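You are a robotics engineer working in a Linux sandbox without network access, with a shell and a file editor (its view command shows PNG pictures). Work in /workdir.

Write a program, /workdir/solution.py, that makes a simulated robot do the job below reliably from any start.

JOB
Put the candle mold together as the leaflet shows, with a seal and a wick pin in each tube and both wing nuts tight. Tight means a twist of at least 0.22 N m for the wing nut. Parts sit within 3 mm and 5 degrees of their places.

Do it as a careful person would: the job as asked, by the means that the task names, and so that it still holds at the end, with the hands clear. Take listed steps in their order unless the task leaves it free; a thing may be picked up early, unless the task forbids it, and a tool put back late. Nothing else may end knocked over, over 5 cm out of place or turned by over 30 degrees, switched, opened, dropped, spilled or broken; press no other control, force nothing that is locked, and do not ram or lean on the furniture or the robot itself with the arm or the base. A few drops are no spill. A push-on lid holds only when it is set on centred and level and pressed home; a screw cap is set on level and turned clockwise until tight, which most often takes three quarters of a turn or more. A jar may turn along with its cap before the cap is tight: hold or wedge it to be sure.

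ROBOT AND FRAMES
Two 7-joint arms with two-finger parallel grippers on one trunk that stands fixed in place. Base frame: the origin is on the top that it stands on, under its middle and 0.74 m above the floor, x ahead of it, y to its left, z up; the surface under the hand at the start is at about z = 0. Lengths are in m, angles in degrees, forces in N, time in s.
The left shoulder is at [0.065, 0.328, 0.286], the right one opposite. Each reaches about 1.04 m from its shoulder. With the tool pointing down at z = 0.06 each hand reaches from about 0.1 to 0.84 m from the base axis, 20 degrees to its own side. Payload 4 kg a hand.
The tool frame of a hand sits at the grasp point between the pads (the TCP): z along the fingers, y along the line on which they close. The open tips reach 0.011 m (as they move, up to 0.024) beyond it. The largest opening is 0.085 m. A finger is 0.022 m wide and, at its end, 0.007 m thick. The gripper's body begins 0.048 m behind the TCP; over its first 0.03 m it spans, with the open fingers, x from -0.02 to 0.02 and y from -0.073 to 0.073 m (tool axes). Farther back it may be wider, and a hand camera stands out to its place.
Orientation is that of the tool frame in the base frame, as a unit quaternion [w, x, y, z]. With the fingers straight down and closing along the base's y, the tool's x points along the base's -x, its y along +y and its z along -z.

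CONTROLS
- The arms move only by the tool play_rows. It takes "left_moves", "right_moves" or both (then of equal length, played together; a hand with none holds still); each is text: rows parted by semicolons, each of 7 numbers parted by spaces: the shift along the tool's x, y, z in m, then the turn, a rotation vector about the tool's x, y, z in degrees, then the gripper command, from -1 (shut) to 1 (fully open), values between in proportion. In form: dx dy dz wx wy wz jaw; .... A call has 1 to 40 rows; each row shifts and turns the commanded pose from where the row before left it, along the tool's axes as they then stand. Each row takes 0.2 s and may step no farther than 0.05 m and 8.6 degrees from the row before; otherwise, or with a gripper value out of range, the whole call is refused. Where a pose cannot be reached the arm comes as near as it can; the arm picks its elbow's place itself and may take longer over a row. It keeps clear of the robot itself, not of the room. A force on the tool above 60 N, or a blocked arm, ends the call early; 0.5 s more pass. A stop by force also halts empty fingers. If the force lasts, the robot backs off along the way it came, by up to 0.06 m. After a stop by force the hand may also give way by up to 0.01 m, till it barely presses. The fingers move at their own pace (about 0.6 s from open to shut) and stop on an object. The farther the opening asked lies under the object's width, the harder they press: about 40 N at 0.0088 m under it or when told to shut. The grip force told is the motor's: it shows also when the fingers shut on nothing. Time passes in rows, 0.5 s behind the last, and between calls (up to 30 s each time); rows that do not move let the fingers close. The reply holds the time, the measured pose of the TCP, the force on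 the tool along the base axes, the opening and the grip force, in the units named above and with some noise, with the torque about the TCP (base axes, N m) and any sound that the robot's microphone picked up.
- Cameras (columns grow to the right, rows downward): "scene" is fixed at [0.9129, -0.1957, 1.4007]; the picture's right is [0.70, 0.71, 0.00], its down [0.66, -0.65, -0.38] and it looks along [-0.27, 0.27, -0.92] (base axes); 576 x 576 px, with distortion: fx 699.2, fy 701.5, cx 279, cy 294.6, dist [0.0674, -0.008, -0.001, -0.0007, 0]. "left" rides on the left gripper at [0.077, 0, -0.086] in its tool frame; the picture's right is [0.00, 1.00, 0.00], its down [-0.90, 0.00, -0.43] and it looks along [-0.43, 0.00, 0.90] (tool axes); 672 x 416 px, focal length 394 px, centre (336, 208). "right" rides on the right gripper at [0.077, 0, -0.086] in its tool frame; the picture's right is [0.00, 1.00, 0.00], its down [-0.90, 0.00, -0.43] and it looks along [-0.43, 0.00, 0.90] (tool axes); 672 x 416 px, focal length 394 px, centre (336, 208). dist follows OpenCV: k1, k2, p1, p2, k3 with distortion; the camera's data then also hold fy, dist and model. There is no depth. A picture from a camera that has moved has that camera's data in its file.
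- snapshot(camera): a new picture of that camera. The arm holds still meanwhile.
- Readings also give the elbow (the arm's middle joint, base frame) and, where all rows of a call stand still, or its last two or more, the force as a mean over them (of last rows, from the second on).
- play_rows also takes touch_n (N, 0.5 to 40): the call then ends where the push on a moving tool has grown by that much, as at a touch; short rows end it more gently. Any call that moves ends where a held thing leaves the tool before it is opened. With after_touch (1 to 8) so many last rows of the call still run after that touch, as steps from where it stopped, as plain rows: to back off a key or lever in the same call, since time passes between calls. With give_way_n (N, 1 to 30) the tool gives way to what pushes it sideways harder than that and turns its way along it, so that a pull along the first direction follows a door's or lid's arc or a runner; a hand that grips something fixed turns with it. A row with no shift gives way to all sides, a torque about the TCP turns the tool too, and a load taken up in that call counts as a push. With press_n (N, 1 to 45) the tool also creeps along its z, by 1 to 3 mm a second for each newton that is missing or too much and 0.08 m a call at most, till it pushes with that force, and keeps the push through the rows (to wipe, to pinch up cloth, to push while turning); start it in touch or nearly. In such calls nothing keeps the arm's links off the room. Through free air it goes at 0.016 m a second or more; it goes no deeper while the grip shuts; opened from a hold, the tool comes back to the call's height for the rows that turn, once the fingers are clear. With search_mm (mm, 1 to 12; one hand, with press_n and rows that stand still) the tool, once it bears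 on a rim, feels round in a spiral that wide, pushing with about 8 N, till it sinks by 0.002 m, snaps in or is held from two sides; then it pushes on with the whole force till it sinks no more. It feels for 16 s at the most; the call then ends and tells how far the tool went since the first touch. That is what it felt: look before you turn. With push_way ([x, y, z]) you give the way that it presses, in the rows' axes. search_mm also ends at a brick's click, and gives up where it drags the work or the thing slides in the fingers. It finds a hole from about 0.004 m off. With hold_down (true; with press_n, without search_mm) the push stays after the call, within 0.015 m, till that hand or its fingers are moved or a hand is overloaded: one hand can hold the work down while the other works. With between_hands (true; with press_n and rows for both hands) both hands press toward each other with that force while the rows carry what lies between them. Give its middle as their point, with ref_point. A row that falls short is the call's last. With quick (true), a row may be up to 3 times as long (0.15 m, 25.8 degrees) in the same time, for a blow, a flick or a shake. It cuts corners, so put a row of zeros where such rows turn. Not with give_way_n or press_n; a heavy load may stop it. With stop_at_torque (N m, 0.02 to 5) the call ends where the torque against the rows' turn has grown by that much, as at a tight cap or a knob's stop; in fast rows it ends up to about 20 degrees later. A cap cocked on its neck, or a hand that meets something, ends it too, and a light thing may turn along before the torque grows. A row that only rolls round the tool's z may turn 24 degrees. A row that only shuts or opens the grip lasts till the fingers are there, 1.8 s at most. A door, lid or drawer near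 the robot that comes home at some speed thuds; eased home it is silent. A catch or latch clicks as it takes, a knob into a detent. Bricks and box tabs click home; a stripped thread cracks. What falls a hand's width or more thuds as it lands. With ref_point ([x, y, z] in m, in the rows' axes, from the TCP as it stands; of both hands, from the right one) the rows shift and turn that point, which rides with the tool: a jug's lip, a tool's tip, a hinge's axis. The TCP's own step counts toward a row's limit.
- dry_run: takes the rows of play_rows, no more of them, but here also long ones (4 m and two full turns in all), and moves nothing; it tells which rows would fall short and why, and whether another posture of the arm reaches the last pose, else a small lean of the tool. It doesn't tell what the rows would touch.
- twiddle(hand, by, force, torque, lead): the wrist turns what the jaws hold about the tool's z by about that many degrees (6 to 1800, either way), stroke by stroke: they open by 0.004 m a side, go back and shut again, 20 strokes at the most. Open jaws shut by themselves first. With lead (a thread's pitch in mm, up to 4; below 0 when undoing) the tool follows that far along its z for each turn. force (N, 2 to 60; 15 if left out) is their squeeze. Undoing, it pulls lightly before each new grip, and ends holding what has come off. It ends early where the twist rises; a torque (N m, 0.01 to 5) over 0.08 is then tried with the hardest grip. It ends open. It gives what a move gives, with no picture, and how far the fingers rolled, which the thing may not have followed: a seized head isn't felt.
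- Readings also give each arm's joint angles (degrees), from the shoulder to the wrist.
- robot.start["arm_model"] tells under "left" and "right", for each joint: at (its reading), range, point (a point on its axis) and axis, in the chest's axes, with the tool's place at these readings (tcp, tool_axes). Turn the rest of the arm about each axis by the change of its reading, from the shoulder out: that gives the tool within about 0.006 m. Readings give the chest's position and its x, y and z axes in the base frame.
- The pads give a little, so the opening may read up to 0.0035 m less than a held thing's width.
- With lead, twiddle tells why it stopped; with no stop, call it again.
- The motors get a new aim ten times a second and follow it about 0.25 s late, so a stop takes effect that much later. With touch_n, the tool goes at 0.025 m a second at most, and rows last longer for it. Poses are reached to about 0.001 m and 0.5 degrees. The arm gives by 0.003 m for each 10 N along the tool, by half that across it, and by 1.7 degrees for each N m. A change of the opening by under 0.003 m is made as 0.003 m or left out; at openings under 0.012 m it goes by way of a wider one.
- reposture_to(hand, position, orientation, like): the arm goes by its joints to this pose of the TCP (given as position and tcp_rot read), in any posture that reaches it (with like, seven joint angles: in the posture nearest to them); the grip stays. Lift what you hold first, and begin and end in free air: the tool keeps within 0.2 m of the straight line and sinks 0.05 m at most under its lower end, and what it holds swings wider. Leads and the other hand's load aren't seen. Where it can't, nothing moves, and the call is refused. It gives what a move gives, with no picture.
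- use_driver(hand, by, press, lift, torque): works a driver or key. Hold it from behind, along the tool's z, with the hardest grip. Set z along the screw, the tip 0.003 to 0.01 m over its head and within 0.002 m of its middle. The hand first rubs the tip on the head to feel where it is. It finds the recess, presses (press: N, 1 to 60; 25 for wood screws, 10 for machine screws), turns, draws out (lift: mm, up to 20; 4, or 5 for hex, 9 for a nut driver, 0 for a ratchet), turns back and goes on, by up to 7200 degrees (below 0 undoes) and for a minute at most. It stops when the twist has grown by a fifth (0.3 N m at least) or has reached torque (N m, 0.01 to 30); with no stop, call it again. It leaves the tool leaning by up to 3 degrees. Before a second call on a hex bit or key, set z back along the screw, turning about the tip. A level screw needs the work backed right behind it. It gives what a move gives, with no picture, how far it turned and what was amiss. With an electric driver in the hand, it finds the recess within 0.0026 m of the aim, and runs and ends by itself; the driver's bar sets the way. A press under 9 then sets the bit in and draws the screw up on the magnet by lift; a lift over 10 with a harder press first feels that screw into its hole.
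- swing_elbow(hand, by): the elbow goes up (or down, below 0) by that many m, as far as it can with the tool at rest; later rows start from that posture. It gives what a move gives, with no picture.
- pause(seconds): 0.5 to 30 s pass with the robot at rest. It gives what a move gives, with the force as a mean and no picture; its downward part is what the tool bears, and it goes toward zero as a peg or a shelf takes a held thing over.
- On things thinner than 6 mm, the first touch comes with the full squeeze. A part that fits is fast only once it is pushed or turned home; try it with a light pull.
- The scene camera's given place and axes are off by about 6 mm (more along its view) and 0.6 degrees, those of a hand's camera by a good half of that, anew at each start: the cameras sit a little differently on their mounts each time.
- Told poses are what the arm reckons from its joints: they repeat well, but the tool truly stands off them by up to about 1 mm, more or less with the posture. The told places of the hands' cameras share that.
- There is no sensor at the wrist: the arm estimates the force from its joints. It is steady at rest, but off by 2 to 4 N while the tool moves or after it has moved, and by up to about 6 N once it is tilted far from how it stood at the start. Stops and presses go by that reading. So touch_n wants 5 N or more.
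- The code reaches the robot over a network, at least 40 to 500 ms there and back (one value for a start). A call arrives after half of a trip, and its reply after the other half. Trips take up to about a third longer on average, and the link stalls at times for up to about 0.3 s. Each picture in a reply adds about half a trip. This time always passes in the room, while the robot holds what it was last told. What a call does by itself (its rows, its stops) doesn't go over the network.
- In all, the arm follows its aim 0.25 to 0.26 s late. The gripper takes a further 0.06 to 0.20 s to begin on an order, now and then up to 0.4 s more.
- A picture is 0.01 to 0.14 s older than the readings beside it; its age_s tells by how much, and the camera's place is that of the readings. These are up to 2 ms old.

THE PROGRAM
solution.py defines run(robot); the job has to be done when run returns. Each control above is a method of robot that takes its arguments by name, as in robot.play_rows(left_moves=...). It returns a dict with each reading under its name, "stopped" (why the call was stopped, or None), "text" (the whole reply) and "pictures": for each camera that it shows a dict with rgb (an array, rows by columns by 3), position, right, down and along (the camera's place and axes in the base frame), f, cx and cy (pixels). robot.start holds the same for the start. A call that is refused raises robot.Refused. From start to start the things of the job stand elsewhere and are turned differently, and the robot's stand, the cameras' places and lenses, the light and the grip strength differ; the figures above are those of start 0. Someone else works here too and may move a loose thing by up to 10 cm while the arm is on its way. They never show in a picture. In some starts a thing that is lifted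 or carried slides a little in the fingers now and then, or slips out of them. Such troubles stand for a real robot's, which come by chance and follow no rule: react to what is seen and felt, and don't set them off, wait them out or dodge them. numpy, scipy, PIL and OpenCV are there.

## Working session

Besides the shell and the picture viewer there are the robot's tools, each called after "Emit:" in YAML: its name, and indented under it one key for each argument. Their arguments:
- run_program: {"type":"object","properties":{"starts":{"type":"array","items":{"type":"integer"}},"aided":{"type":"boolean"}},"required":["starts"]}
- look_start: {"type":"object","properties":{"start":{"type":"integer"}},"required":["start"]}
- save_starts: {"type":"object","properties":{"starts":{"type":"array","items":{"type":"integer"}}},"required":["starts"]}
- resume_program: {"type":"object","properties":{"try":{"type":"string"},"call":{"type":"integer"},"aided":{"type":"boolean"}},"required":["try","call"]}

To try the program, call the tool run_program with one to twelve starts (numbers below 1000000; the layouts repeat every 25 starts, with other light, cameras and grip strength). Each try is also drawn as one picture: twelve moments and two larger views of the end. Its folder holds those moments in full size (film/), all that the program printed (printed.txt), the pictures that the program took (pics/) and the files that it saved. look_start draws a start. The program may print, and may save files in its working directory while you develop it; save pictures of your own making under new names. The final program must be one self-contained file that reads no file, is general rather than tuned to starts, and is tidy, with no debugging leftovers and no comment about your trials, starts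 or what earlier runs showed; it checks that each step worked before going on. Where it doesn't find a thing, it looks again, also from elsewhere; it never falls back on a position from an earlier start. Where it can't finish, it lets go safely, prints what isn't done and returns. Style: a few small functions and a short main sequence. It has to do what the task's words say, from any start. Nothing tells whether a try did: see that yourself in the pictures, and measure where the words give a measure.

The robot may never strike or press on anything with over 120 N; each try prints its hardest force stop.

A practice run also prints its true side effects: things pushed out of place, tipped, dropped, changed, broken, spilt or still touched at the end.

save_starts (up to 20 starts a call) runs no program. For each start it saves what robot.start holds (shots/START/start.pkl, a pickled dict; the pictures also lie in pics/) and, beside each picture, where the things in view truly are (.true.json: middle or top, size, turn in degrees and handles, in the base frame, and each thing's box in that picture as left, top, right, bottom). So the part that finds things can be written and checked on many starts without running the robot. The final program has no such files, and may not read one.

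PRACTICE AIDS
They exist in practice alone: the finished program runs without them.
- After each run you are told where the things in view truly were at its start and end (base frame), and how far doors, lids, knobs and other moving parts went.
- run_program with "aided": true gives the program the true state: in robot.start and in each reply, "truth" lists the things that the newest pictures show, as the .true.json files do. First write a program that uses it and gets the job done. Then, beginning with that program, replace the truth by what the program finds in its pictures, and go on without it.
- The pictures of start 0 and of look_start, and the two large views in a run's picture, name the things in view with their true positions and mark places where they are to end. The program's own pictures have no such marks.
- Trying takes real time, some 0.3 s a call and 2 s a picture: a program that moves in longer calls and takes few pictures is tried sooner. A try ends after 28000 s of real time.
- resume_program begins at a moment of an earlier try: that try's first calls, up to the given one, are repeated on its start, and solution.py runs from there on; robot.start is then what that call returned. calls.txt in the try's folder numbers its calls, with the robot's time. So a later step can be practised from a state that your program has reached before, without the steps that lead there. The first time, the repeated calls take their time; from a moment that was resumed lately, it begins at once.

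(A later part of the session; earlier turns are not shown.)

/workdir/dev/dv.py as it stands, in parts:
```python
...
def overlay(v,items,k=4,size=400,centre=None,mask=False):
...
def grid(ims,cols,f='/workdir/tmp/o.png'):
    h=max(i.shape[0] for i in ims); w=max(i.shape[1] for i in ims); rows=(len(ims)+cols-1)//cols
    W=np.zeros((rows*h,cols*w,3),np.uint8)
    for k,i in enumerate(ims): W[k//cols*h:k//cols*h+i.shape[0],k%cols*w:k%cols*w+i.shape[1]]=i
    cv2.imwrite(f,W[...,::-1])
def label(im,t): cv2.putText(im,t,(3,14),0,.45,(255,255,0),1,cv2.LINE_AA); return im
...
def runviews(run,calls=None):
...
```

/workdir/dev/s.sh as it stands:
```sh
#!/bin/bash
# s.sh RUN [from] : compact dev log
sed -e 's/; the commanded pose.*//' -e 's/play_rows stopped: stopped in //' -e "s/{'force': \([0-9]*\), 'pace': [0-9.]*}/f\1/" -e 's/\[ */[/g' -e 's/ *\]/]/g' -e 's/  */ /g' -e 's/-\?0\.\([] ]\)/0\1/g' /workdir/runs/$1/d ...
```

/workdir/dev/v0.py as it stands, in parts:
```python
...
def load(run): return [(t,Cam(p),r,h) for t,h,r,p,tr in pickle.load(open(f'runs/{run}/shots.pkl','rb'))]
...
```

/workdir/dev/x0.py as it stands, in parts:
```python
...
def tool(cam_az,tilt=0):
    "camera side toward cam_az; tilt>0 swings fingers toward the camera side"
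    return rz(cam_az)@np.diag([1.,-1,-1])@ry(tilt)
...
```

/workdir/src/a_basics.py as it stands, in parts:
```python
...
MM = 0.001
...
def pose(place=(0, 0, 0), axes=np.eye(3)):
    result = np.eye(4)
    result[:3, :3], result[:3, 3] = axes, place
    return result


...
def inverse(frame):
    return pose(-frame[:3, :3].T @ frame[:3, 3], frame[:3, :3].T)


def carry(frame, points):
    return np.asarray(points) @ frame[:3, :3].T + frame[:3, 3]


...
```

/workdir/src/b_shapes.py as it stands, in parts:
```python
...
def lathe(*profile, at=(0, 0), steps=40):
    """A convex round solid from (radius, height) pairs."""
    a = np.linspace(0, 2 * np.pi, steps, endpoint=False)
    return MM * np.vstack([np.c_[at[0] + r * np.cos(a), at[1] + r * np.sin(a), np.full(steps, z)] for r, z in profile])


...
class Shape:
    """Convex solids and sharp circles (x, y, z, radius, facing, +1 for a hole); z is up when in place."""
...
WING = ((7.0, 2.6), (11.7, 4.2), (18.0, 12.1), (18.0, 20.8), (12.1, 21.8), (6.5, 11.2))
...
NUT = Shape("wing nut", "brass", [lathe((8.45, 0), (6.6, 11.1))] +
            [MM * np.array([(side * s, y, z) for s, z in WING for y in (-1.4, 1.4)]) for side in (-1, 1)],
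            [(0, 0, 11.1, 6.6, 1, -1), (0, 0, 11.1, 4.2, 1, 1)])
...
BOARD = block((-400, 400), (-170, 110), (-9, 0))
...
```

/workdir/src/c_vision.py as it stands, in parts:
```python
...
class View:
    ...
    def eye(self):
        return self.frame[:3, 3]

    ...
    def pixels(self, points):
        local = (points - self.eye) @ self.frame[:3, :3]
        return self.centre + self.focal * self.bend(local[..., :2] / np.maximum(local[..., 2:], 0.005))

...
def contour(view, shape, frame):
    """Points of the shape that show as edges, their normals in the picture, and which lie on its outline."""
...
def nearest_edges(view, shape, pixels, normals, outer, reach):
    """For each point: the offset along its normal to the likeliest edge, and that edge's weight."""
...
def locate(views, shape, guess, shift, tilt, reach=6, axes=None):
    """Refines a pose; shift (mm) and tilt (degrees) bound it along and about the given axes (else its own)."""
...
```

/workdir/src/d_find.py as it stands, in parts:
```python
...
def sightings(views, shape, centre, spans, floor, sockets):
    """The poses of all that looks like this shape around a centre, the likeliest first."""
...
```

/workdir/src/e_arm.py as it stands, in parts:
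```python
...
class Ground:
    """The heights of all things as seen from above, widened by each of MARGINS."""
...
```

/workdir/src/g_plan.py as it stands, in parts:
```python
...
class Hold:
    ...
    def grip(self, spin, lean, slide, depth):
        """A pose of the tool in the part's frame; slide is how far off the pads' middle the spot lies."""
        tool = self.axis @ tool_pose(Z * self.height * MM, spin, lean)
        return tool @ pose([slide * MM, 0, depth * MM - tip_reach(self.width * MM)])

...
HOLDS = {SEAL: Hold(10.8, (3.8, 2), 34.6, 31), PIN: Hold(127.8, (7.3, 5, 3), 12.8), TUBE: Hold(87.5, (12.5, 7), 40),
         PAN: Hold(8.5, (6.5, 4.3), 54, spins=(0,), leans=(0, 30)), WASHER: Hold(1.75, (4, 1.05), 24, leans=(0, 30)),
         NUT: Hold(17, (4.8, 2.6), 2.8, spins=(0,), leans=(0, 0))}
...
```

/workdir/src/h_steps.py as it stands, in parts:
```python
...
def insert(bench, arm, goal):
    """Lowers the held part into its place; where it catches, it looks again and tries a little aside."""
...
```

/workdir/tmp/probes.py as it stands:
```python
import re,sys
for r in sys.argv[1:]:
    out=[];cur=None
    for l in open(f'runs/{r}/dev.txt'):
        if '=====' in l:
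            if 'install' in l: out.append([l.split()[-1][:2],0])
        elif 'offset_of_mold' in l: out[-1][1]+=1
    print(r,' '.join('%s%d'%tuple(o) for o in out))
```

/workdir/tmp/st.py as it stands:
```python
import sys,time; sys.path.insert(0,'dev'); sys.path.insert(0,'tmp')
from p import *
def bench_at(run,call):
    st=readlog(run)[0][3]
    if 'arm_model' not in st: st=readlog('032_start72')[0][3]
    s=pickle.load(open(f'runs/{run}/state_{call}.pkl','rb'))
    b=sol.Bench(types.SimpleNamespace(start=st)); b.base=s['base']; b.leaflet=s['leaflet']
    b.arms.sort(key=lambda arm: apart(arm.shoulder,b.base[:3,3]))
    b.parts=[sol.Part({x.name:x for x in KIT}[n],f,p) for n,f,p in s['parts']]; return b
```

```bash
cd /workdir && for r in 64 66; do echo "== $r"; dev/s.sh 032_start$r | awk '/===== 24/{p=1} /===== 26|Traceback/{p=0} p' | grep -v "stroke\|back_off\|look_again\|recognise" | head -70 | cut -c1-170; done
```

```text
== 64
#523 960s ===== 24 install wing nut
#523 960s choose s7/d1.3 wing nut DOWN29 l e3.0 (3.0/16 2.5/16) a83 lean 15>53 roll -120>87 at [0.347 -0.239 0.016]
#527 968s inspect n2 [0.85, 0.85] 0.85 moved d [0.9 0.1 0.5] r [1.6 0.1 -0.1] err [-1.1 1.3 -0.2] tilt 99.7/98
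#527 968s choose s6/d1.3 wing nut DOWN29 l e3.0 (3.0/16 2.5/16) a85 lean 15>55 roll -120>87 at [0.348 -0.239 0.016]
#531 978s inspect n1 [0.53] 0.55 moved d [0.4 0.1 -0.5] r [-1.5 -1.2 0.7] err [-0.7 1.5 -0.4] tilt 98.0/98
#534 984s feel f6 above 5.0 xy [-0.2 0.1] F [-0.9 1.8 2.6] touch
#536 986s grasp width 36.5 tool err d [-0.1 -0.5 -2.3] r [-0.2 -0.3 -0.2]
 #538 row 4 (left hand): the held thing left the tool
#538 989s travel TROUBLE the left arm was stopped: stopped in row 4 (left hand): the held thing left the tool
#538 989s install TROUBLE the left arm was stopped: stopped in row 4 (left hand): the held thing left the tool
#549 1004s fit_in_place wing nut n2 0.12 d [0.3 0.2 7.9] err [53.2 274.6 136.3] tilt 0.0/98
#577 1040s choose s7/d1.3 wing nut DOWN30 l e3.0 (3.0/16 2.5/16) a83 lean 15>53 roll -118>87 at [0.322 -0.235 0.016]
#581 1051s inspect n2 [0.83, 0.83] 0.80 moved d [1.2 0.4 0] r [0.7 1.5 2.4] err [-0.8 1.3 -0.4] tilt 98.0/98
#581 1051s choose s7/d1.3 wing nut DOWN29 l e3.1 (3.0/16 2.5/16) a83 lean 15>53 roll -117>61 at [0.323 -0.235 0.016]
#586 1064s inspect n1 [0.57] 0.59 moved d [0.1 -0.2 0.1] r [0 -0.2 -2.8] err [-0.7 1.1 -0.3] tilt 98.0/98
#589 1070s feel f6 above 3.3 xy [0.1 0.2] F [-0.7 0.8 5.2] 
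#591 1073s grasp width 36.5 tool err d [-1.1 -3.7 -2.4] r [0.8 0.1 -0.2]
 #593 row 4 (left hand): the held thing left the tool
#593 1076s travel TROUBLE the left arm was stopped: stopped in row 4 (left hand): the held thing left the tool
#593 1076s install TROUBLE the left arm was stopped: stopped in row 4 (left hand): the held thing left the tool
#604 1091s fit_in_place wing nut n2 0.11 d [-0.1 -0.1 7.8] err [85.1 278.5 138.2] tilt 0.0/132
#632 1130s choose s-6/d1.3 wing nut DOWN36 l e2.5 (3.4/16 2.0/16) a89 lean 22>52 roll -4>-87 at [0.751 0.407 0.015]
#637 1142s inspect n2 [0.86, 0.86] 0.83 moved d [0 0.4 0.5] r [2.3 -0.5 0.4] err [458.9 647.5 0.9] tilt 114.0/132
#637 1142s choose s-6/d1.3 wing nut DOWN36 l e0.5 (3.4/16 0.1/16) a92 lean 23>55 roll -5>-80 at [0.751 0.408 0.015]
#640 1152s inspect n1 [0.9] 0.91 moved d [-0.1 0.3 0] r [0 -0.1 0.1] err [458.7 647.8 0.9] tilt 114.0/132
#642 1156s feel f6 above 4.3 xy [0.2 0.4] F [-2.1 2.1 2.3] touch
#644 1159s grasp width 35.9 tool err d [1.1 0.3 -1.5] r [-0.1 0.1 0.1]
#651 1179s feel f6 above 2.8 xy [-0.7 0.1] F [0.9 0.8 1.8] touch
#653 1181s set_down 
#660 1192s inspect n2 [0.18, 0.97] 0.96 moved d [-8.3 -4.4 0] r [0 0 -175.8] err [-66.1 183.9 5.6] tilt 0.0/132
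#660 1192s choose s0/d4.8 wing nut direct l e7.1 (3.7/16 3.4/16) a0 lean 0>0 roll 13>-90 at [0.226 -0.056 0.02]
#663 1200s inspect n1 [0.73] 0.45 moved d [-0.2 -0.2 0] r [0 0 0.2] err [-66.3 183.7 5.6] tilt 0.0/132
#665 1204s grasp width 4.0 tool err d [0.1 -0.4 -0.1] r [-0.4 -0.2 0]
#668 1211s check_load TROUBLE the wing nut is not in the fingers as it was
#668 1211s install TROUBLE the wing nut is not in the fingers as it was
#673 1227s feel f6 above 4.3 xy [0.5 0.1] F [-0.8 2. 2.3] touch
#675 1229s set_down 
#685 1247s fit_in_place wing nut n2 0.11 d [-0.1 0.1 7.5] err [84.8 278.2 137.9] tilt 0.0/132
#718 1294s inspect n2 [0.85, 0.86] 0.62 moved d [0.2 0 0] r [0 0 0.2] err [-65.6 184.2 5.6] tilt 0.0/132
#721 1302s inspect n1 [0.66] 0.44 moved d [-0.1 -0.1 0] r [0 0 0.4] err [-65.7 184. 5.6] tilt 0.0/132
#723 1306s grasp width 4.0 tool err d [-0.3 -0.5 0.6] r [-0.1 -0.1 0.2]
#726 1312s check_load [0.41, 0.43, 0.29] w 4.0 grip d [0 1. 0.4] r [0 0 -0.1] err [85.3 278.8 175.9] tilt 0.2/132
#728 1314s check_load TROUBLE the wing nut is not in the fingers as it was
#728 1314s insert TROUBLE the wing nut is not in the fingers as it was
#728 1314s install TROUBLE the wing nut is not in the fingers as it was
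#733 1330s feel f6 above 0.4 xy [-0.3 -0.4] F [-0.6 0.4 2.2] 
#735 1332s set_down 
#746 1353s fit_in_place wing nut n2 0.11 d [0.2 -0.2 -0.6] err [85.2 278. 129.9] tilt 0.0/132
#779 1398s inspect n2 [0.89, 0.89] 0.66 moved d [0.5 -0.1 0] r [0 0 -0.1] err [-65.3 183.9 5.6] tilt 0.0/132
#782 1407s inspect n1 [0.65] 0.43 moved d [0 -0.1 0] r [0 0 0.1] err [-65.4 183.8 5.6] tilt 0.0/132
#784 1410s grasp width 4.0 tool err d [0 -0.6 -0.2] r [-0.1 0.1 0]
#787 1417s check_load [0.41, 0.45, 0.4] w 4.0 grip d [0.5 0.8 0.2] r [0 0 0] err [85.2 278.4 176.7] tilt 0.4/132
#789 1418s check_load TROUBLE the wing nut is not in the fingers as it was
#789 1418s insert TROUBLE the wing nut is not in the fingers as it was
#789 1418s install TROUBLE the wing nut is not in the fingers as it was
#794 1434s feel f6 above 4.4 xy [0.1 -0.4] F [-1. 0.9 2.9] touch
#796 1437s set_down 
#806 1455s fit_in_place wing nut n2 0.10 d [0 -0.1 7.6] err [85. 278. 138.] tilt 0.0/132
#839 1500s inspect n2 [0.88, 0.88] 0.64 moved d [0.2 -0.1 0] r [0 0 0.1] err [-64.8 183.8 5.6] tilt 0.0/132
#842 1509s inspect TROUBLE the wing nut is not where it was
#842 1509s grasp TROUBLE the wing nut is not where it was
#842 1509s install TROUBLE the wing nut is not where it was
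#854 1529s fit_in_place wing nut n2 0.12 d [-0.1 0.1 7.2] err [84.9 278.5 137.7] tilt 0.0/132
#887 1574s inspect n2 [0.84, 0.84] 0.61 moved d [0.7 -0.1 0] r [0 0 0.2] err [-2.2 159.6 5.6] tilt 0.0/132
#890 1583s inspect n1 [0.65] 0.42 moved d [-0.1 0.1 0] r [0 0 0.2] err [-2.3 159.7 5.6] tilt 0.0/132
#892 1586s grasp width 4.0 tool err d [-0.7 -0.7 -0.2] r [0 -0.1 -0.1]
#895 1593s check_load TROUBLE the wing nut is not in the fingers as it was
#895 1593s install TROUBLE the wing nut is not in the fingers as it was
== 66
#639 1220s ===== 24 install wing nut
#639 1220s choose s6/d1.3 wing nut DOWN29 r e0.7 (2.6/16 2.5/16) a84 lean 15>54 roll 28>77 at [0.356 -0.371 0.008]
#645 1236s inspect n2 [0.77, 0.77] 0.80 moved d [-1.3 0.1 -0.9] r [-0.9 -1.3 -0.3] err [-0.2 -1.4 -0.2] tilt 98.0/98
#648 1246s inspect n1 [0.5] 0.49 moved d [-0.4 -0.1 0] r [0 0.8 -2.] err [-0.7 -1.4 -0.2] tilt 98.0/98
#651 1251s feel f6 above 5.6 xy [-0.3 -0.3] F [-0.4 -0.5 -0.2] touch
#653 1254s grasp width 36.1 tool err d [0.5 -0.5 -0.9] r [-0.1 0.1 0.1]
#661 1275s feel f6 above 0.3 xy [-0.2 0.3] F [2.3 1. 1.7] 
#663 1277s set_down 
#670 1287s inspect n2 [0.19, 0.8] 0.55 moved d [3.7 -6.1 0] r [0 0 -178.1] err [0.2 -0.3 0] tilt 0.0/0
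#670 1287s choose s0/d4.8 wing nut direct l e7.1 (3.5/16 3.5/16) a0 lean 0>0 roll 53>-56 at [0.583 0.029 0.02]
#672 1302s travel SHORT d [-3.5 -2. 122.9] r [0 0 0.3] [33.6, 44.6, 7.7, 58.8, -5.6, 76.9, -50.0]
#675 1309s inspect n1 [0.61] 0.39 moved d [-0.7 -0.3 0] r [0 0 0.4] err [-0.5 -0.5 0] tilt 0.0/0
#677 1312s grasp width 3.9 tool err d [0.3 0.7 1.8] r [0.1 -0.1 0.1]
#680 1317s check_load [0.35, 0.3, 0.53] w 3.9 grip d [0.5 -0.5 -0.8] r [0 -11. 0] err [0.7 -2.6 -0.2] tilt 11.1/0
#683 1321s check_load [0.43, 0.44, 0.42] w 3.9 grip d [0.1 0 -0.1] r [0 0 0] err [0.7 -2.3 0.9] tilt 0.1/11
#683 1321s offset_of_mold [0.1 -0.8 0] 0.83
#687 1327s feel f6 above 13.4 xy [0.1 -0.5] F [-1.3 0.9 1.6] touch
#690 1329s check_load [0.4, 0.39, 0.44] w 3.9 grip d [0 0 0] r [0 0 0] err [0.5 -2.5 1.2] tilt 0.5/11
#690 1329s offset_of_mold [0.4 -1. 0] 0.76
#694 1335s feel f6 above 13.5 xy [-0.3 -0.6] F [-0.9 -0.5 1.3] touch
#697 1338s check_load [0.39, 0.39, 0.41] w 3.9 grip d [0 0 0] r [0 0 0] err [0.6 -2.1 0.9] tilt 0.1/11
#697 1338s offset_of_mold [0.3 -0.8 0] 0.93
#701 1343s feel f6 above 13.7 xy [0.3 0.2] F [-0.3 -0.1 -0.2] touch
#705 1347s check_load [0.4, 0.39, 0.46] w 3.9 grip d [0.1 0 -0.1] r [0 0 0] err [0.6 -2. 0.8] tilt 0.1/11
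#705 1347s offset_of_mold [0 -0.8 0] 0.90
#709 1353s feel f6 above 13.3 xy [-0.2 0] F [0.8 0.7 2.3] touch
#713 1356s check_load [0.4, 0.4, 0.41] w 3.9 grip d [0 0 -0.1] r [0 0 0] err [0.7 -1.5 1.7] tilt 0.3/11
#713 1356s offset_of_mold [0.1 -1. 0] 0.87
#717 1362s feel f6 above 13.0 xy [0.7 0.3] F [-0.4 -0.2 2.1] touch
#719 1374s feel f10 above -1.8 xy [0.5 0.3] F [0.8 -0.3 -1.9] 
#719 1374s start_thread False p [418.1 -59.7 191.8] tilt 168.9>-88 yaw -178.2
#724 1385s check_load [0.32, 0.32, 0.33] w 3.9 grip d [-0.2 0.3 -0.2] r [0 0 0] err [0.5 -1.5 0.7] tilt 0.3/11
#727 1387s check_load [0.34, 0.34, 0.3] w 3.9 grip d [0 0 0] r [0 0 0] err [1. -2.3 1.1] tilt 0.4/11
#727 1387s offset_of_mold [0.3 -0.8 0] 0.76
#729 1391s feel f6 above 13.4 xy [-0.5 0.1] F [-0.2 -1. 2.5] touch
#732 1394s check_load [0.34, 0.34, 0.33] w 3.9 grip d [0 0 -0.1] r [0 0 0] err [1.3 -1.9 1.] tilt 0.5/10
#732 1394s offset_of_mold [0.1 -1. 0] 0.79
#736 1399s feel f6 above 13.6 xy [-0.2 0.3] F [0 2.3 1.7] touch
#739 1402s check_load [0.34, 0.33, 0.34] w 3.9 grip d [0.1 0 -0.1] r [0 0 0] err [1.5 -2. 1.4] tilt 0.3/11
#739 1402s offset_of_mold [0.4 -0.8 0] 0.83
#743 1408s feel f6 above 13.9 xy [-0.1 0] F [0.5 0.9 1.5] touch
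#746 1410s check_load [0.38, 0.38, 0.37] w 3.9 grip d [0.1 0 -0.2] r [0 0 0] err [1.3 -1.1 1.6] tilt 0.3/11
#746 1410s offset_of_mold [0.1 -0.7 0] 0.87
#750 1416s feel f6 above 13.5 xy [1.1 -0.3] F [-0.5 -0.2 1.4] touch
#754 1420s check_load [0.41, 0.41, 0.38] w 3.9 grip d [0 -0.1 -0.1] r [0 0 0] err [1.1 -1.3 0.9] tilt 0.5/10
#754 1420s offset_of_mold [0.1 -0.9 0] 0.93
#757 1425s feel f6 above 13.5 xy [0.8 0] F [-0.6 0.3 2.3] touch
#761 1428s check_load [0.35, 0.35, 0.35] w 3.9 grip d [0.1 -0.1 -0.1] r [0 0 0] err [0.5 -1.3 1.5] tilt 0.5/10
#761 1428s offset_of_mold [0.2 -0.9 0] 0.83
#765 1434s feel f6 above 14.0 xy [-0.6 -0.2] F [0.3 0.9 2.2] touch
#769 1438s check_load [0.36, 0.36, 0.36] w 3.9 grip d [0.1 0 -0.2] r [0 0 0] err [1. -1.6 1.2] tilt 0.1/11
#769 1438s offset_of_mold [0.3 -0.7 0] 0.83
#772 1443s feel f6 above 14.7 xy [0.1 0.4] F [-0.4 -0.6 0.4] touch
#776 1446s check_load [0.37, 0.36, 0.36] w 3.9 grip d [0.1 0 -0.2] r [0 0 0] err [0.7 -1.3 1.8] tilt 0.0/11
#776 1446s offset_of_mold [0 -1. 0] 0.87
#778 1450s feel f6 above 13.8 xy [0.2 -0.1] F [-0.6 0.6 2.9] touch
#779 1452s insert TROUBLE the wing nut does not go into its place
#779 1452s install TROUBLE the wing nut does not go into its place
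#784 1467s feel f6 above 4.2 xy [0.1 -0.1] F [-0.5 -0.3 1.6] touch
#786 1470s set_down 
#795 1482s fit_in_place wing nut n2 0.11 d [-0.2 -0.2 7.2] err [-167.2 -94.6 132.] tilt 0.0/0
#828 1530s inspect n2 [0.79, 0.79] 0.57 moved d [-0.7 0.3 0] r [0 0 0.3] err [0.9 0.2 0] tilt 0.0/0
#831 1538s inspect n1 [0.62] 0.38 moved d [-0.8 -0.5 0] r [0 0 0.5] err [0.1 -0.3 0] tilt 0.0/0
#834 1543s grasp width 3.9 tool err d [0.7 0.5 0.2] r [-0.2 0.3 -0.1]
#837 1548s check_load [0.34, 0.31, 0.37] w 3.9 grip d [-0.6 -0.2 0.1] r [0 0 0] err [0.8 -1.2 -0.6] tilt 0.1/1
#839 1550s check_load [0.34, 0.34, 0.37] w 3.9 grip d [-0.1 0.1 0.1] r [0 0 0] err [0.9 -1.5 -0.7] tilt 0.1/1
#839 1550s offset_of_mold [-0.1 -1. 0] 0.71
#843 1555s feel f6 above 9.8 xy [-0.7 -0.1] F [0.8 0.9 2.5] touch
#845 1566s feel f10 above -12.0 xy [0 -0.2] F [-1.6 -0.4 1.4] touch
#846 1567s start_thread True p [414.5 -66. 177.7] tilt 179.6>19 yaw -178.1
```

```bash
cd /workdir && cat > tmp/nl.py <<'E'
import sys,re; sys.path.insert(0,'dev')
from dv import *
out=[]
for run in sys.argv[1:]:
    calls=[]; on=False
    for l in open(f'runs/{run}/dev.txt'):
        if '=====' in l: on='install wing nut' in l
        if on and 'grasp width' in l: k=0
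        if on and ' check_load' in l:
            k+=1
            if k<=2: calls.append(int(l.split()[0][1:]))
    st,V=runviews(run,calls)
    for n,v in V.items():
        guess=v.tool@inverse(HOLDS[NUT].grip(0,0,0,4.8)); c=carry(guess,NUT.middle)
        t=[u for u in v.things if u['name']=='wing nut' and np.linalg.norm(c-u['centre'])<.02]
        out.append((run,n,v,guess,t[0] if t else None))
pickle.dump(out,open('tmp/nl.pkl','wb')); print(len(out),sum(o[4] is not None for o in out))
E
python tmp/nl.py 032_start64 032_start66 032_start59 032_start69 031_start50 031_start53 031_start56 031_start61 028_start21 028_start10 026_start27 026_start32 026_start33 026_start49 024_start4 024_start5 024_start13
cat > tmp/nl2.py <<'E'
import sys,re; sys.path.insert(0,'dev')
from dv import *
D=pickle.load(open('tmp/nl.pkl','rb')); ims=[]; seen={}
for run,n,v,g,t in D:
    seen[run]=seen.get(run,0)+1
    if seen[run]<=2 and len(ims)<12: ims.append(label(overlay(v,[(NUT,g)],k=3,size=320,mask=False),'%s %d'%(run[-7:],n)))
grid(ims,4)
E
python tmp/nl2.py
```

```text
Traceback (most recent call last):
  File "/workdir/tmp/nl.py", line 11, in <module>
    if k<=2: calls.append(int(l.split()[0][1:]))
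                          ~~~^^^^^^^^^^^^^^^^^^
ValueError: invalid literal for int() with base 10: 'heck_load(arm)'
Traceback (most recent call last):
  File "/workdir/tmp/nl2.py", line 3, in <module>
    D=pickle.load(open('tmp/nl.pkl','rb')); ims=[]; seen={}
                  ~~~~^^^^^^^^^^^^^^^^^^^
FileNotFoundError: [Errno 2] No such file or directory: 'tmp/nl.pkl'
```

View /workdir/tmp/o.png

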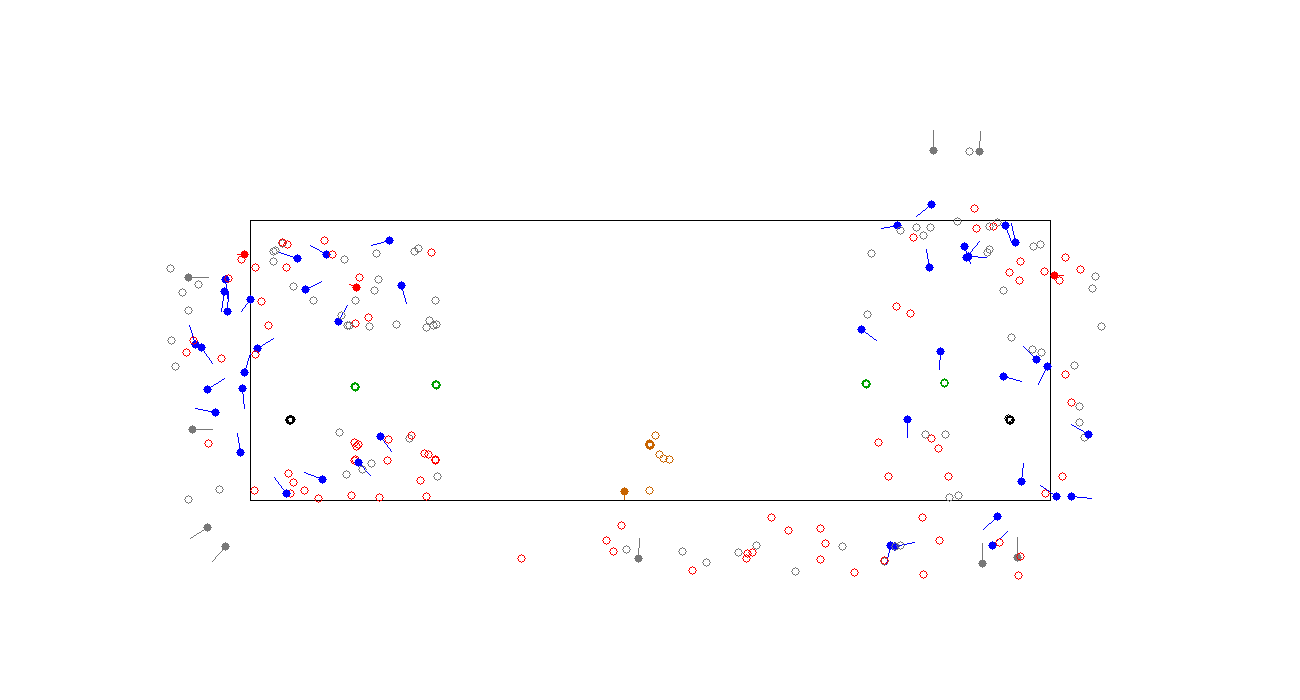

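```bash
cd /workdir && sed -i "s/if on and ' check_load' in l:/if on and ' check_load' in l and l[0]=='#':/" tmp/nl.py && python tmp/nl.py 032_start64 032_start66 032_start59 032_start69 031_start50 031_start53 031_start56 031_start61 028_start21 028_start10 026_start27 026_start32 026_start33 026_start49 024_start4 024_start5 024_start13 && python tmp/nl2.py
```

```text
66 34
```

View /workdir/tmp/o.png

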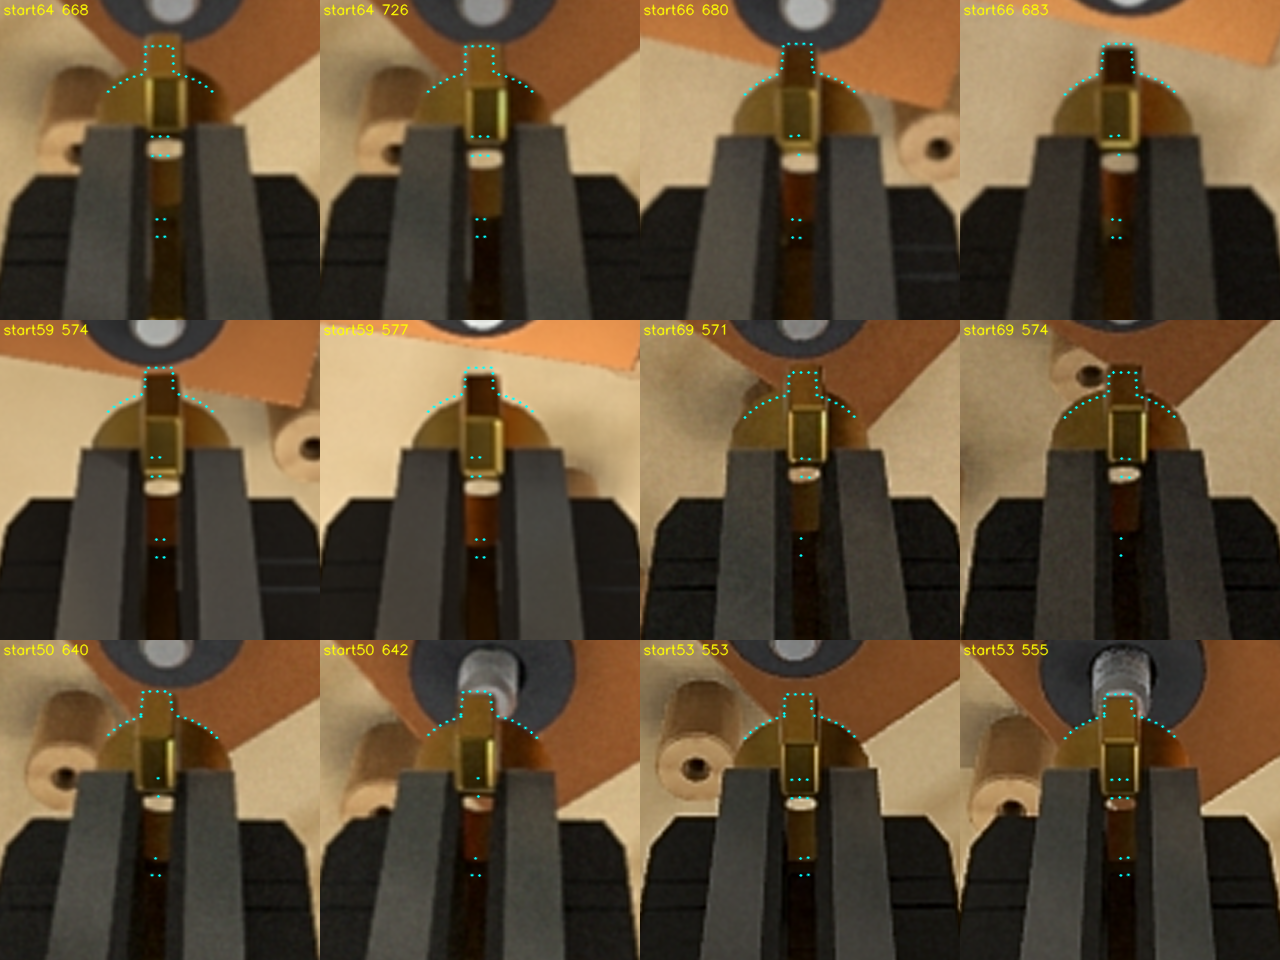

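```bash
cd /workdir && python tmp/probes.py 032_start59 032_start64 032_start66 032_start67 032_start69 032_start72 031_start50 031_start53 031_start56 031_start61 028_start21 028_start10 026_start27 026_start32 026_start33 026_start49; for r in 59 69; do echo "== $r"; dev/s.sh 032_start$r | awk '/===== 22/{p=1} /===== 26|Traceback/{p=0} p' | grep -v "stroke\|back_off\|look_again\|recognise\|choose\|inspect n2\|set_down" | head -64 | cut -c1-130; done
```

```text
032_start59 se1 se1 se1 se1 pi1 pi1 pi1 pi1 tu1 tu1 tu1 tu1 pa1 wa1 wa1 nu9 nu1
032_start64 se1 se1 se1 se1 pi1 pi1 pi1 pi1 tu1 tu1 tu1 tu1 pa5 wa1 wa1 nu0
032_start66 se1 se1 se2 se1 pi1 pi1 pi1 pi1 tu1 tu1 tu3 tu1 pa2 wa1 wa1 nu14 nu1
032_start67 se1 se1 se1 se1 pi1 pi1 pi1 pi1 tu1 tu1 tu1 tu0
032_start69 se1 se1 se1 se1 pi1 pi1 pi1 pi1 tu1 tu1 tu1 tu1 pa1 wa1 wa1 nu6 nu1
032_start72 se1 se1 se1 se1 pi1 pi1 pi1 pi1 tu1 tu1 tu1 tu1 pa1 wa1 wa1 nu0
031_start50 se1 se1 se1 se2 pi1 pi1 pi1 pi1 tu1 tu1 tu1 tu1 pa1 wa2 wa1 nu1 nu2
031_start53 se1 se1 se1 se1 pi1 pi1 pi1 pi1 tu1 tu1 tu1 tu1 pa1 wa1 wa1 nu1 nu2
031_start56 se1 se1 se1 se1 pi1 pi1 pi1 pi1 tu1 tu1 tu1 tu1 pa1 wa1 wa1 nu1 nu1
031_start61 se1 se1 se1 se1 pi1 pi1 pi1 pi1 tu1 tu1 tu1 tu1 pa1 wa1 wa2 nu5 nu1
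028_start21 se1 se1 se1 se1 pi1 pi1 pi1 pi7 tu1 tu1 tu1 tu1 pa1 wa1 wa1 nu1 nu1
028_start10 se1 se1 se1 se1 pi1 pi1 pi1 pi1 tu1 tu1 tu1 tu1 pa1 wa1 wa1 nu1 nu1
026_start27 se1 se1 se1 se1 pi1 pi1 pi1 pi1 tu1 tu1 tu1 tu1 pa2 wa4 wa1 nu1 nu1
026_start32 se1 se1 se1 se1 pi1 pi1 pi1 pi1 tu1 tu1 tu1 tu1 pa1 wa1 wa1 nu1 nu1
026_start33 se1 se1 se1 se1 pi1 pi1 pi1 pi1 tu1 tu1 tu1 tu1 pa1 wa1 wa12 nu1 nu1
026_start49 se1 se1 se1 se1 pi1 pi1 pi1 pi1 tu1 tu1 tu1 tu1 pa1 wa1 wa1 nu1 nu1
== 59
#494 1075s ===== 22 install washer
#501 1097s inspect n1 [0.86] 0.86 moved d [0 -0.1 0] r [0 0 0.9] err [-0.4 0.4 0.3] tilt 0.0/0
#503 1101s grasp width 23.1 tool err d [0.3 0.5 -0.1] r [0.1 0.1 0.1]
#506 1107s check_load [0.5, 0.5, 0.5] w 23.1 grip d [0 -0.3 -0.5] r [0 0 0] err [0.1 1. 1.] tilt 0.4/1
#508 1109s check_load [0.5, 0.5, 0.5] w 23.1 grip d [0.1 0 -0.1] r [-0.1 0 0] err [0.7 0.9 1.2] tilt 0.2/0
#508 1109s offset_of_mold [-0.1 0.3 0] 0.97
#512 1118s feel f6 above 5.4 xy [-0.6 -0.7] F [0.3 -0.8 0.1] touch
#515 1121s fit_in_place washer n1 0.68 d [-0.8 0 0.8] err [0.7 0.9 0.6] tilt 0.1/0
#515 1121s ===== 23 install washer
#522 1141s inspect n1 [0.95] 0.93 moved d [-0.6 0.2 0] r [0 0 -0.2] err [0.6 0.6 0.3] tilt 0.0/0
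#524 1145s grasp width 23.7 tool err d [-0.2 -0.1 0.1] r [-0.3 0.2 0.3]
#528 1153s check_load [0.51, 0.51, 0.51] w 23.7 grip d [-0.2 0.5 0.3] r [0 0 0] err [-0.7 0.9 -0.6] tilt 0.3/0
#530 1155s check_load [0.47, 0.47, 0.46] w 23.7 grip d [0 0 0] r [0 0 0] err [0.1 1.1 -0.3] tilt 0.4/1
#530 1155s offset_of_mold [0.1 0.4 0] 1.00
#534 1163s feel f6 above 6.4 xy [0.2 0.1] F [1.4 -0.8 -0.9] touch
#537 1166s fit_in_place washer n1 0.63 d [0.6 -0.1 0.3] err [-0.4 0.7 0.1] tilt 0.1/0
#537 1166s ===== 24 install wing nut
#545 1188s inspect n1 [0.9] 0.90 moved d [-0.3 0.1 0] r [0 -0.1 -0.4] err [0.6 0.5 0.2] tilt 114.0/114
#547 1194s feel f6 above 6.1 xy [0.2 -0.2] F [0.8 1.4 0.1] touch
#549 1197s grasp width 36.0 tool err d [-0.4 0.1 -0.6] r [0.1 0.2 0.1]
#556 1218s feel f6 above 2.2 xy [0.7 0.6] F [1.5 -1.5 0.3] 
#568 1242s inspect n1 [0.71] 0.43 moved d [-0.5 -0.1 0] r [0 0 0.6] err [-0.3 1. -0.1] tilt 0.0/0
#570 1246s grasp width 3.9 tool err d [0.4 -0.4 -0.1] r [0 0.1 -0.1]
#574 1253s check_load [0.34, 0.36, 0.56] w 3.9 grip d [1.2 0.4 -1.] r [0 -10.2 0] err [0.6 -0.6 0.2] tilt 10.0/1
#577 1256s check_load [0.48, 0.5, 0.49] w 3.9 grip d [0.3 0.1 -0.5] r [0 0 0] err [0.3 0.4 1.6] tilt 0.2/10
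#577 1256s offset_of_mold [-0.1 -0.4 0] 0.93
#581 1263s feel f6 above 13.4 xy [-0.3 -0.1] F [0.5 -0.4 0.5] touch
#584 1266s check_load [0.49, 0.49, 0.49] w 3.9 grip d [0.1 0.1 -0.2] r [0 0 0] err [0.2 -0.3 1.7] tilt 0.1/10
#584 1266s offset_of_mold [0.1 -0.5 0] 0.93
#588 1272s feel f6 above 13.7 xy [0.2 0.4] F [1.3 0.4 -0.9] touch
#591 1275s check_load [0.49, 0.49, 0.49] w 3.9 grip d [0 0.1 -0.1] r [0 0 0] err [0.2 -0.4 1.6] tilt 0.1/10
#591 1275s offset_of_mold [0.1 -0.7 0] 0.97
#595 1282s feel f6 above 14.0 xy [0 -0.7] F [0.2 -0.6 0.1] touch
#599 1286s check_load [0.47, 0.47, 0.49] w 3.9 grip d [0 0 0] r [0 0 0] err [0.9 0.3 1.2] tilt 0.4/11
#599 1286s offset_of_mold [0.3 -0.9 0] 0.93
#603 1293s feel f6 above 13.7 xy [0.4 0] F [1. 0.8 -0.2] touch
#607 1297s check_load [0.47, 0.47, 0.49] w 3.9 grip d [0 0 0] r [0 0 0] err [1.2 -0.3 1.5] tilt 0.1/10
#607 1297s offset_of_mold [0.4 -0.7 0] 0.97
#611 1304s feel f6 above 13.8 xy [-0.1 -0.2] F [0.7 0 -0.2] touch
#615 1308s check_load [0.47, 0.47, 0.49] w 3.9 grip d [0 0 0] r [0 0 0] err [0.9 0.3 1.2] tilt 0.4/10
#615 1308s offset_of_mold [0.1 -0.6 0] 0.97
#619 1314s feel f6 above 13.8 xy [-0.4 0] F [1. -1.7 -0.7] touch
#622 1317s check_load [0.48, 0.48, 0.48] w 3.9 grip d [0 0 -0.1] r [0 0 0] err [0.1 -0.1 1.4] tilt 0.1/10
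#622 1317s offset_of_mold [0.1 -0.7 0] 0.93
#626 1324s feel f6 above 14.3 xy [0.6 0.4] F [0.5 -0.4 0.6] touch
#630 1328s check_load [0.47, 0.47, 0.47] w 3.9 grip d [0 0 -0.1] r [0 0 0] err [0.8 -0.1 1.6] tilt 0.1/10
#630 1328s offset_of_mold [0.2 -0.8 0] 0.90
#634 1334s feel f6 above 13.7 xy [0.5 -0.2] F [0.4 -0.2 -1.] touch
#635 1336s insert TROUBLE the wing nut does not go into its place
#635 1336s install TROUBLE the wing nut does not go into its place
#641 1353s feel f6 above 3.8 xy [0 0.1] F [1.3 -0.2 0.8] touch
#652 1371s fit_in_place wing nut n2 0.11 d [-0.1 0.4 -0.1] err [-52.5 -442.7 124.7] tilt 0.0/0
#688 1436s inspect n1 [0.63] 0.43 moved d [-0.3 -0.4 0] r [0 0 0.2] err [-0.7 0.5 -0.1] tilt 0.0/0
#690 1440s grasp width 3.9 tool err d [0.1 0.6 0] r [0.2 0.1 0.2]
#694 1447s check_load [0.48, 0.46, 0.54] w 3.9 grip d [0.4 -0.4 0.9] r [0 0 0] err [0.9 1.4 0.7] tilt 0.0/0
#697 1450s check_load [0.38, 0.38, 0.49] w 3.9 grip d [-0.2 0 0.4] r [0 0 0] err [1.1 0.3 1.2] tilt 0.5/1
#697 1450s offset_of_mold [-0.2 -0.4 0] 0.92
#701 1456s feel f6 above 11.2 xy [-0.4 0.1] F [1.9 0.3 -1.7] touch
#703 1467s feel f10 above -12.0 xy [0.3 0] F [2.3 0.1 -2.6] touch
#704 1468s start_thread True p [417.5 -61.7 179.7] tilt 179.6>125 yaw -177.6
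#790 1688s fit_in_place wing nut n1 0.63 d [0.5 -0.4 3.3] err [1.5 0.5 3.1] tilt 0.0/0
#790 1688s ===== 25 install wing nut
#798 1708s inspect n1 [0.75] 0.77 moved d [-0.7 -1.1 0] r [0 1.1 2.9] err [52.5 345.2 -129.8] tilt 114.0/0
#801 1715s feel f6 above 6.6 xy [0.8 -0.3] F [1.9 1. 0.6] touch
== 69
#486 1001s ===== 22 install washer
#493 1022s inspect n1 [0.89] 0.88 moved d [0.6 -0.2 0] r [0 0 -0.3] err [-0.2 0 0.6] tilt 0.0/0
#495 1026s grasp width 24.0 tool err d [0 -0.4 -0.1] r [-0.3 0.1 -0.1]
#498 1031s check_load [0.47, 0.47, 0.56] w 24.0 grip d [0.5 0.4 -0.3] r [0 0.1 0] err [-0.1 0.3 1.] tilt 0.3/1
#500 1032s check_load [0.45, 0.46, 0.46] w 24.0 grip d [0.1 0.1 -0.1] r [0 0 0] err [-0.4 0.3 0.6] tilt 0.3/1
#500 1032s offset_of_mold [0.8 0.1 0] 0.94
#504 1041s feel f6 above 4.5 xy [-0.4 -0.1] F [0.4 0.6 0.2] touch
#507 1044s fit_in_place washer n1 0.61 d [0.3 0.6 0.6] err [-0.6 0.3 0.6] tilt 0.1/0
#507 1044s ===== 23 install washer
#514 1063s inspect n1 [0.9] 0.90 moved d [0.7 0 0] r [0 0 0.3] err [-0.5 -0.4 0.6] tilt 0.0/0
#516 1068s grasp width 23.5 tool err d [0.1 -0.3 -0.5] r [-0.4 0.1 0]
#519 1072s check_load [0.63, 0.64, 0.65] w 23.5 grip d [0.9 0.7 -0.6] r [0 0 0] err [-0.3 0.5 1.5] tilt 0.5/1
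#521 1074s check_load [0.64, 0.63, 0.54] w 23.5 grip d [0.1 0.1 -0.1] r [0 0 0] err [-0.5 0.6 1.] tilt 0.3/1
#521 1074s offset_of_mold [0.9 0.4 0] 0.62
#525 1082s feel f6 above 5.1 xy [0.3 -0.1] F [1.6 0.6 1.2] touch
#528 1085s fit_in_place washer n1 0.60 d [0 -0.2 0.4] err [-0.8 -0.4 0.4] tilt 0.1/0
#528 1085s ===== 24 install wing nut
#537 1111s inspect n1 [0.52] 0.50 moved d [0.3 0.1 0] r [0 0.4 -0.9] err [-0.8 0.9 0.4] tilt 114.0/114
#540 1117s feel f6 above 4.5 xy [-0.3 0.8] F [-1.2 -0.1 1.3] touch
#542 1119s grasp width 36.5 tool err d [0.2 -0.1 -1.7] r [0.2 -0.2 0.1]
#551 1140s feel f6 above 1.3 xy [0 0.1] F [-1.4 -2.4 5.9] 
#565 1175s inspect n1 [0.85] 0.59 moved d [-0.3 -0.9 0] r [0 0 -0.2] err [-1.1 -0.1 0.2] tilt 0.0/0
#568 1180s grasp width 4.0 tool err d [-0.5 -0.3 0.5] r [-0.1 0.1 -0.3]
#571 1185s check_load [0.3, 0.23, 0.48] w 4.0 grip d [1.3 0.1 -0.9] r [0 -9.1 0.1] err [-0.7 -0.8 0.6] tilt 9.1/1
#574 1188s check_load [0.48, 0.48, 0.5] w 4.0 grip d [0 0.2 -0.1] r [0 0 0] err [-1. -0.8 0.7] tilt 0.3/9
#574 1188s offset_of_mold [0.9 -0.1 0] 0.97
#576 1192s feel f6 above 12.4 xy [0.1 -0.2] F [1.9 0.7 0] touch
#578 1204s feel f10 above -1.3 xy [-0.8 -1.3] F [0.5 -0.3 -1.8] 
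#578 1204s start_thread False p [358. 11. 190.1] tilt 171.0>-83 yaw -176.9
#583 1215s check_load [0.65, 0.69, 0.66] w 4.0 grip d [-0.3 0.3 0] r [0 0 0] err [-0.2 -0.9 0.6] tilt 0.1/13
#585 1216s check_load [0.71, 0.71, 0.71] w 4.0 grip d [0 0 0] r [0 0 0] err [-0.7 -1.1 1.3] tilt 0.1/13
#585 1216s offset_of_mold [1. 0.2 0] 1.00
#589 1223s feel f6 above 13.2 xy [0 -0.5] F [1.4 0.3 0.8] touch
#592 1225s check_load [0.65, 0.65, 0.65] w 4.0 grip d [-0.1 -0.1 0.1] r [0 0 0] err [-0.8 -0.5 0.8] tilt 0.1/13
#592 1225s offset_of_mold [1. 0.3 0] 1.00
#594 1229s feel f6 above 13.0 xy [-0.1 0.2] F [1.3 0.7 -0.4] touch
#596 1241s feel f10 above -2.5 xy [-0.6 -0.1] F [2.6 0.9 -1.6] 
#596 1241s start_thread False p [357.8 13.4 189.3] tilt 171.0>-85 yaw -177.1
#601 1252s check_load [0.55, 0.55, 0.57] w 4.0 grip d [0.1 0.2 0] r [0 0 0] err [0.4 -0.9 0.8] tilt 0.2/12
#603 1254s check_load [0.57, 0.55, 0.52] w 4.0 grip d [0.1 0 -0.3] r [0 0 0] err [-0.4 -0.5 0.7] tilt 0.4/12
#603 1254s offset_of_mold [1.4 -0.1 0] 1.00
#606 1258s feel f6 above 12.9 xy [0.6 -0.1] F [2.2 -0.4 -0.2] touch
#608 1270s feel f10 above -1.0 xy [-1.4 -1.2] F [1.2 0.7 -1.9] 
#608 1270s start_thread False p [358. 11.4 190.1] tilt 171.2>-85 yaw -176.6
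#613 1281s check_load [0.53, 0.53, 0.52] w 4.0 grip d [0 -0.2 0.4] r [0 0 0] err [-0.1 -2.2 0.5] tilt 0.1/12
#615 1283s check_load [0.62, 0.63, 0.63] w 4.0 grip d [-0.1 0 0.1] r [0 0 0] err [-0.2 -2.4 0.5] tilt 0.1/12
#615 1283s offset_of_mold [1.3 -0.1 0] 0.93
#619 1289s feel f6 above 12.2 xy [0.1 0.3] F [1. 0 -0.1] touch
#621 1301s feel f10 above -1.5 xy [0.1 -1.6] F [1.3 0.2 -2.3] 
#621 1301s start_thread False p [359.1 11.6 189.1] tilt 170.7>-86 yaw -176.8
#621 1301s install TROUBLE the wing nut does not take the thread
#627 1320s feel f6 above 1.1 xy [-0.3 -0.3] F [0 1.3 0.7] 
#640 1343s fit_in_place wing nut n2 0.11 d [-0.1 0 -0.9] err [-192. -25.3 124.2] tilt 0.0/0
#675 1400s inspect n1 [0.83] 0.59 moved d [0.4 -0.7 0] r [0 0 -1.1] err [-0.2 0.2 0.2] tilt 0.0/0
#678 1405s grasp width 4.0 tool err d [0.5 -0.2 0.2] r [-0.1 -0.1 0.2]
#681 1410s check_load [0.36, 0.33, 0.28] w 4.0 grip d [0.5 0.4 0.4] r [0 0 0] err [-0.5 0.1 0.4] tilt 0.1/1
#683 1412s check_load [0.3, 0.3, 0.37] w 4.0 grip d [-0.1 0 0.1] r [0 0 0] err [-0.7 -0.2 -0.3] tilt 0.1/1
#683 1412s offset_of_mold [0.6 0.1 0] 0.96
#687 1418s feel f6 above 9.1 xy [-0.3 -0.3] F [1.2 1.4 1.9] touch
#689 1429s feel f10 above -12.0 xy [0.4 0.3] F [1.7 1.8 0.5] touch
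#690 1430s start_thread True p [359.5 8.9 177.6] tilt 179.7>-62 yaw -177.0
#771 1624s fit_in_place wing nut n1 0.65 d [0.7 0 2.3] err [0.6 -0.2 2.3] tilt 0.0/0
#771 1624s ===== 25 install wing nut
#778 1643s inspect n1 [0.79] 0.79 moved d [0.8 -0.3 -0.1] r [-5. 1. 0] err [143. 413.9 -136.1] tilt 92.9/0
```

```bash
cd /workdir && cat > tmp/nm.py <<'E'
import sys,re; sys.path.insert(0,'tmp')
from st import *
def one(run):
    out=[]; st,V=runviews(run); ns=sorted(V); on=False; at=None; groups=[]
    for l in open(f'runs/{run}/dev.txt'):
        if l[0]!='#': continue
        n=int(l.split()[0][1:])
        if '=====' in l: on='install wing nut' in l
        if on and ' choose' in l and ' at ' in l: at=np.array(re.findall(r'-?\d+\.\d*',l.split(' at ')[-1]),float)
        if on and 'inspect n2' in l: g=[m for m in ns if m<=n][-2:]
        if on and ('inspect n1' in l): groups.append((g+[n],at))
    floor=partial(Ground([carry(st['base'],BOARD)]).heights,level=0)
    for g,at in groups:
        vs=[V[m] for m in g]; f=sightings(vs,NUT,pose([*at[:2],0]),(.02,.02),floor,[])
        if f: out.append((run,g,vs,f[0]))
    return out
if __name__=='__main__':
    with Pool(2) as p: out=sum(p.map(one,sys.argv[1:]),[])
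    for _,_,vs,_ in out:
        for v in vs: v.masks={'brass':v.masks['brass'].astype(np.float32)}
    pickle.dump(out,open('tmp/nm.pkl','wb')); print(len(out))
E
export OMP_NUM_THREADS=1 OPENBLAS_NUM_THREADS=1; python tmp/nm.py 032_start66 032_start59 032_start69 031_start50 031_start53 031_start56 031_start61 028_start21 028_start10
cat > tmp/nm2.py <<'E'
import sys,re; sys.path.insert(0,'tmp')
from st import *
D=pickle.load(open('tmp/nm.pkl','rb'))
def make(p):
    r0,r1,h,rh,t=p[:5]; W=p[5:].reshape(-1,2)
    return Shape('wing nut','brass',[lathe((r0,0),(r1,h))]+[MM*np.array([(side*s,y,z) for s,z in W for y in (-t,t)]) for side in (-1,1)],[(0,0,h,r1,1,-1),(0,0,h,rh,1,1)])
def score(p):
    sh=make(p); S=[]
    for _,_,vs,f in D:
        for v in vs:
            F,s=locate([v],sh,f,(.7,.7,.2),(.5,.5,1.5),3,np.eye(4))
            P,N,O=contour(v,sh,F)
            if len(P)>6:
                o,w=nearest_edges(v,sh,v.pixels(carry(F,P)),N,O,2.5); S.append((w*np.exp(-.5*(o/.7)**2)).mean())
    return np.mean(S)
p=np.array([8.45,6.6,11.1,4.2,1.4,*np.ravel(WING)]); best=score(p); print(best,flush=True)
with Pool(2) as P:
  for step in (.4,.4,.2):
    for k in range(len(p)):
        c=[p+s*step*np.eye(len(p))[k]*(.5 if k==4 else 1) for s in (-1,1)]; s=P.map(score,c)
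        if max(s)>best+.0005: best=max(s); p=c[int(np.argmax(s))]
    print(round(best,3),p.round(2).tolist(),flush=True)
E
time python tmp/nm2.py
```

```text
Still running in the background as job /tmp/bash_jobs.1000/33814aea3316 (pid 7274).
```

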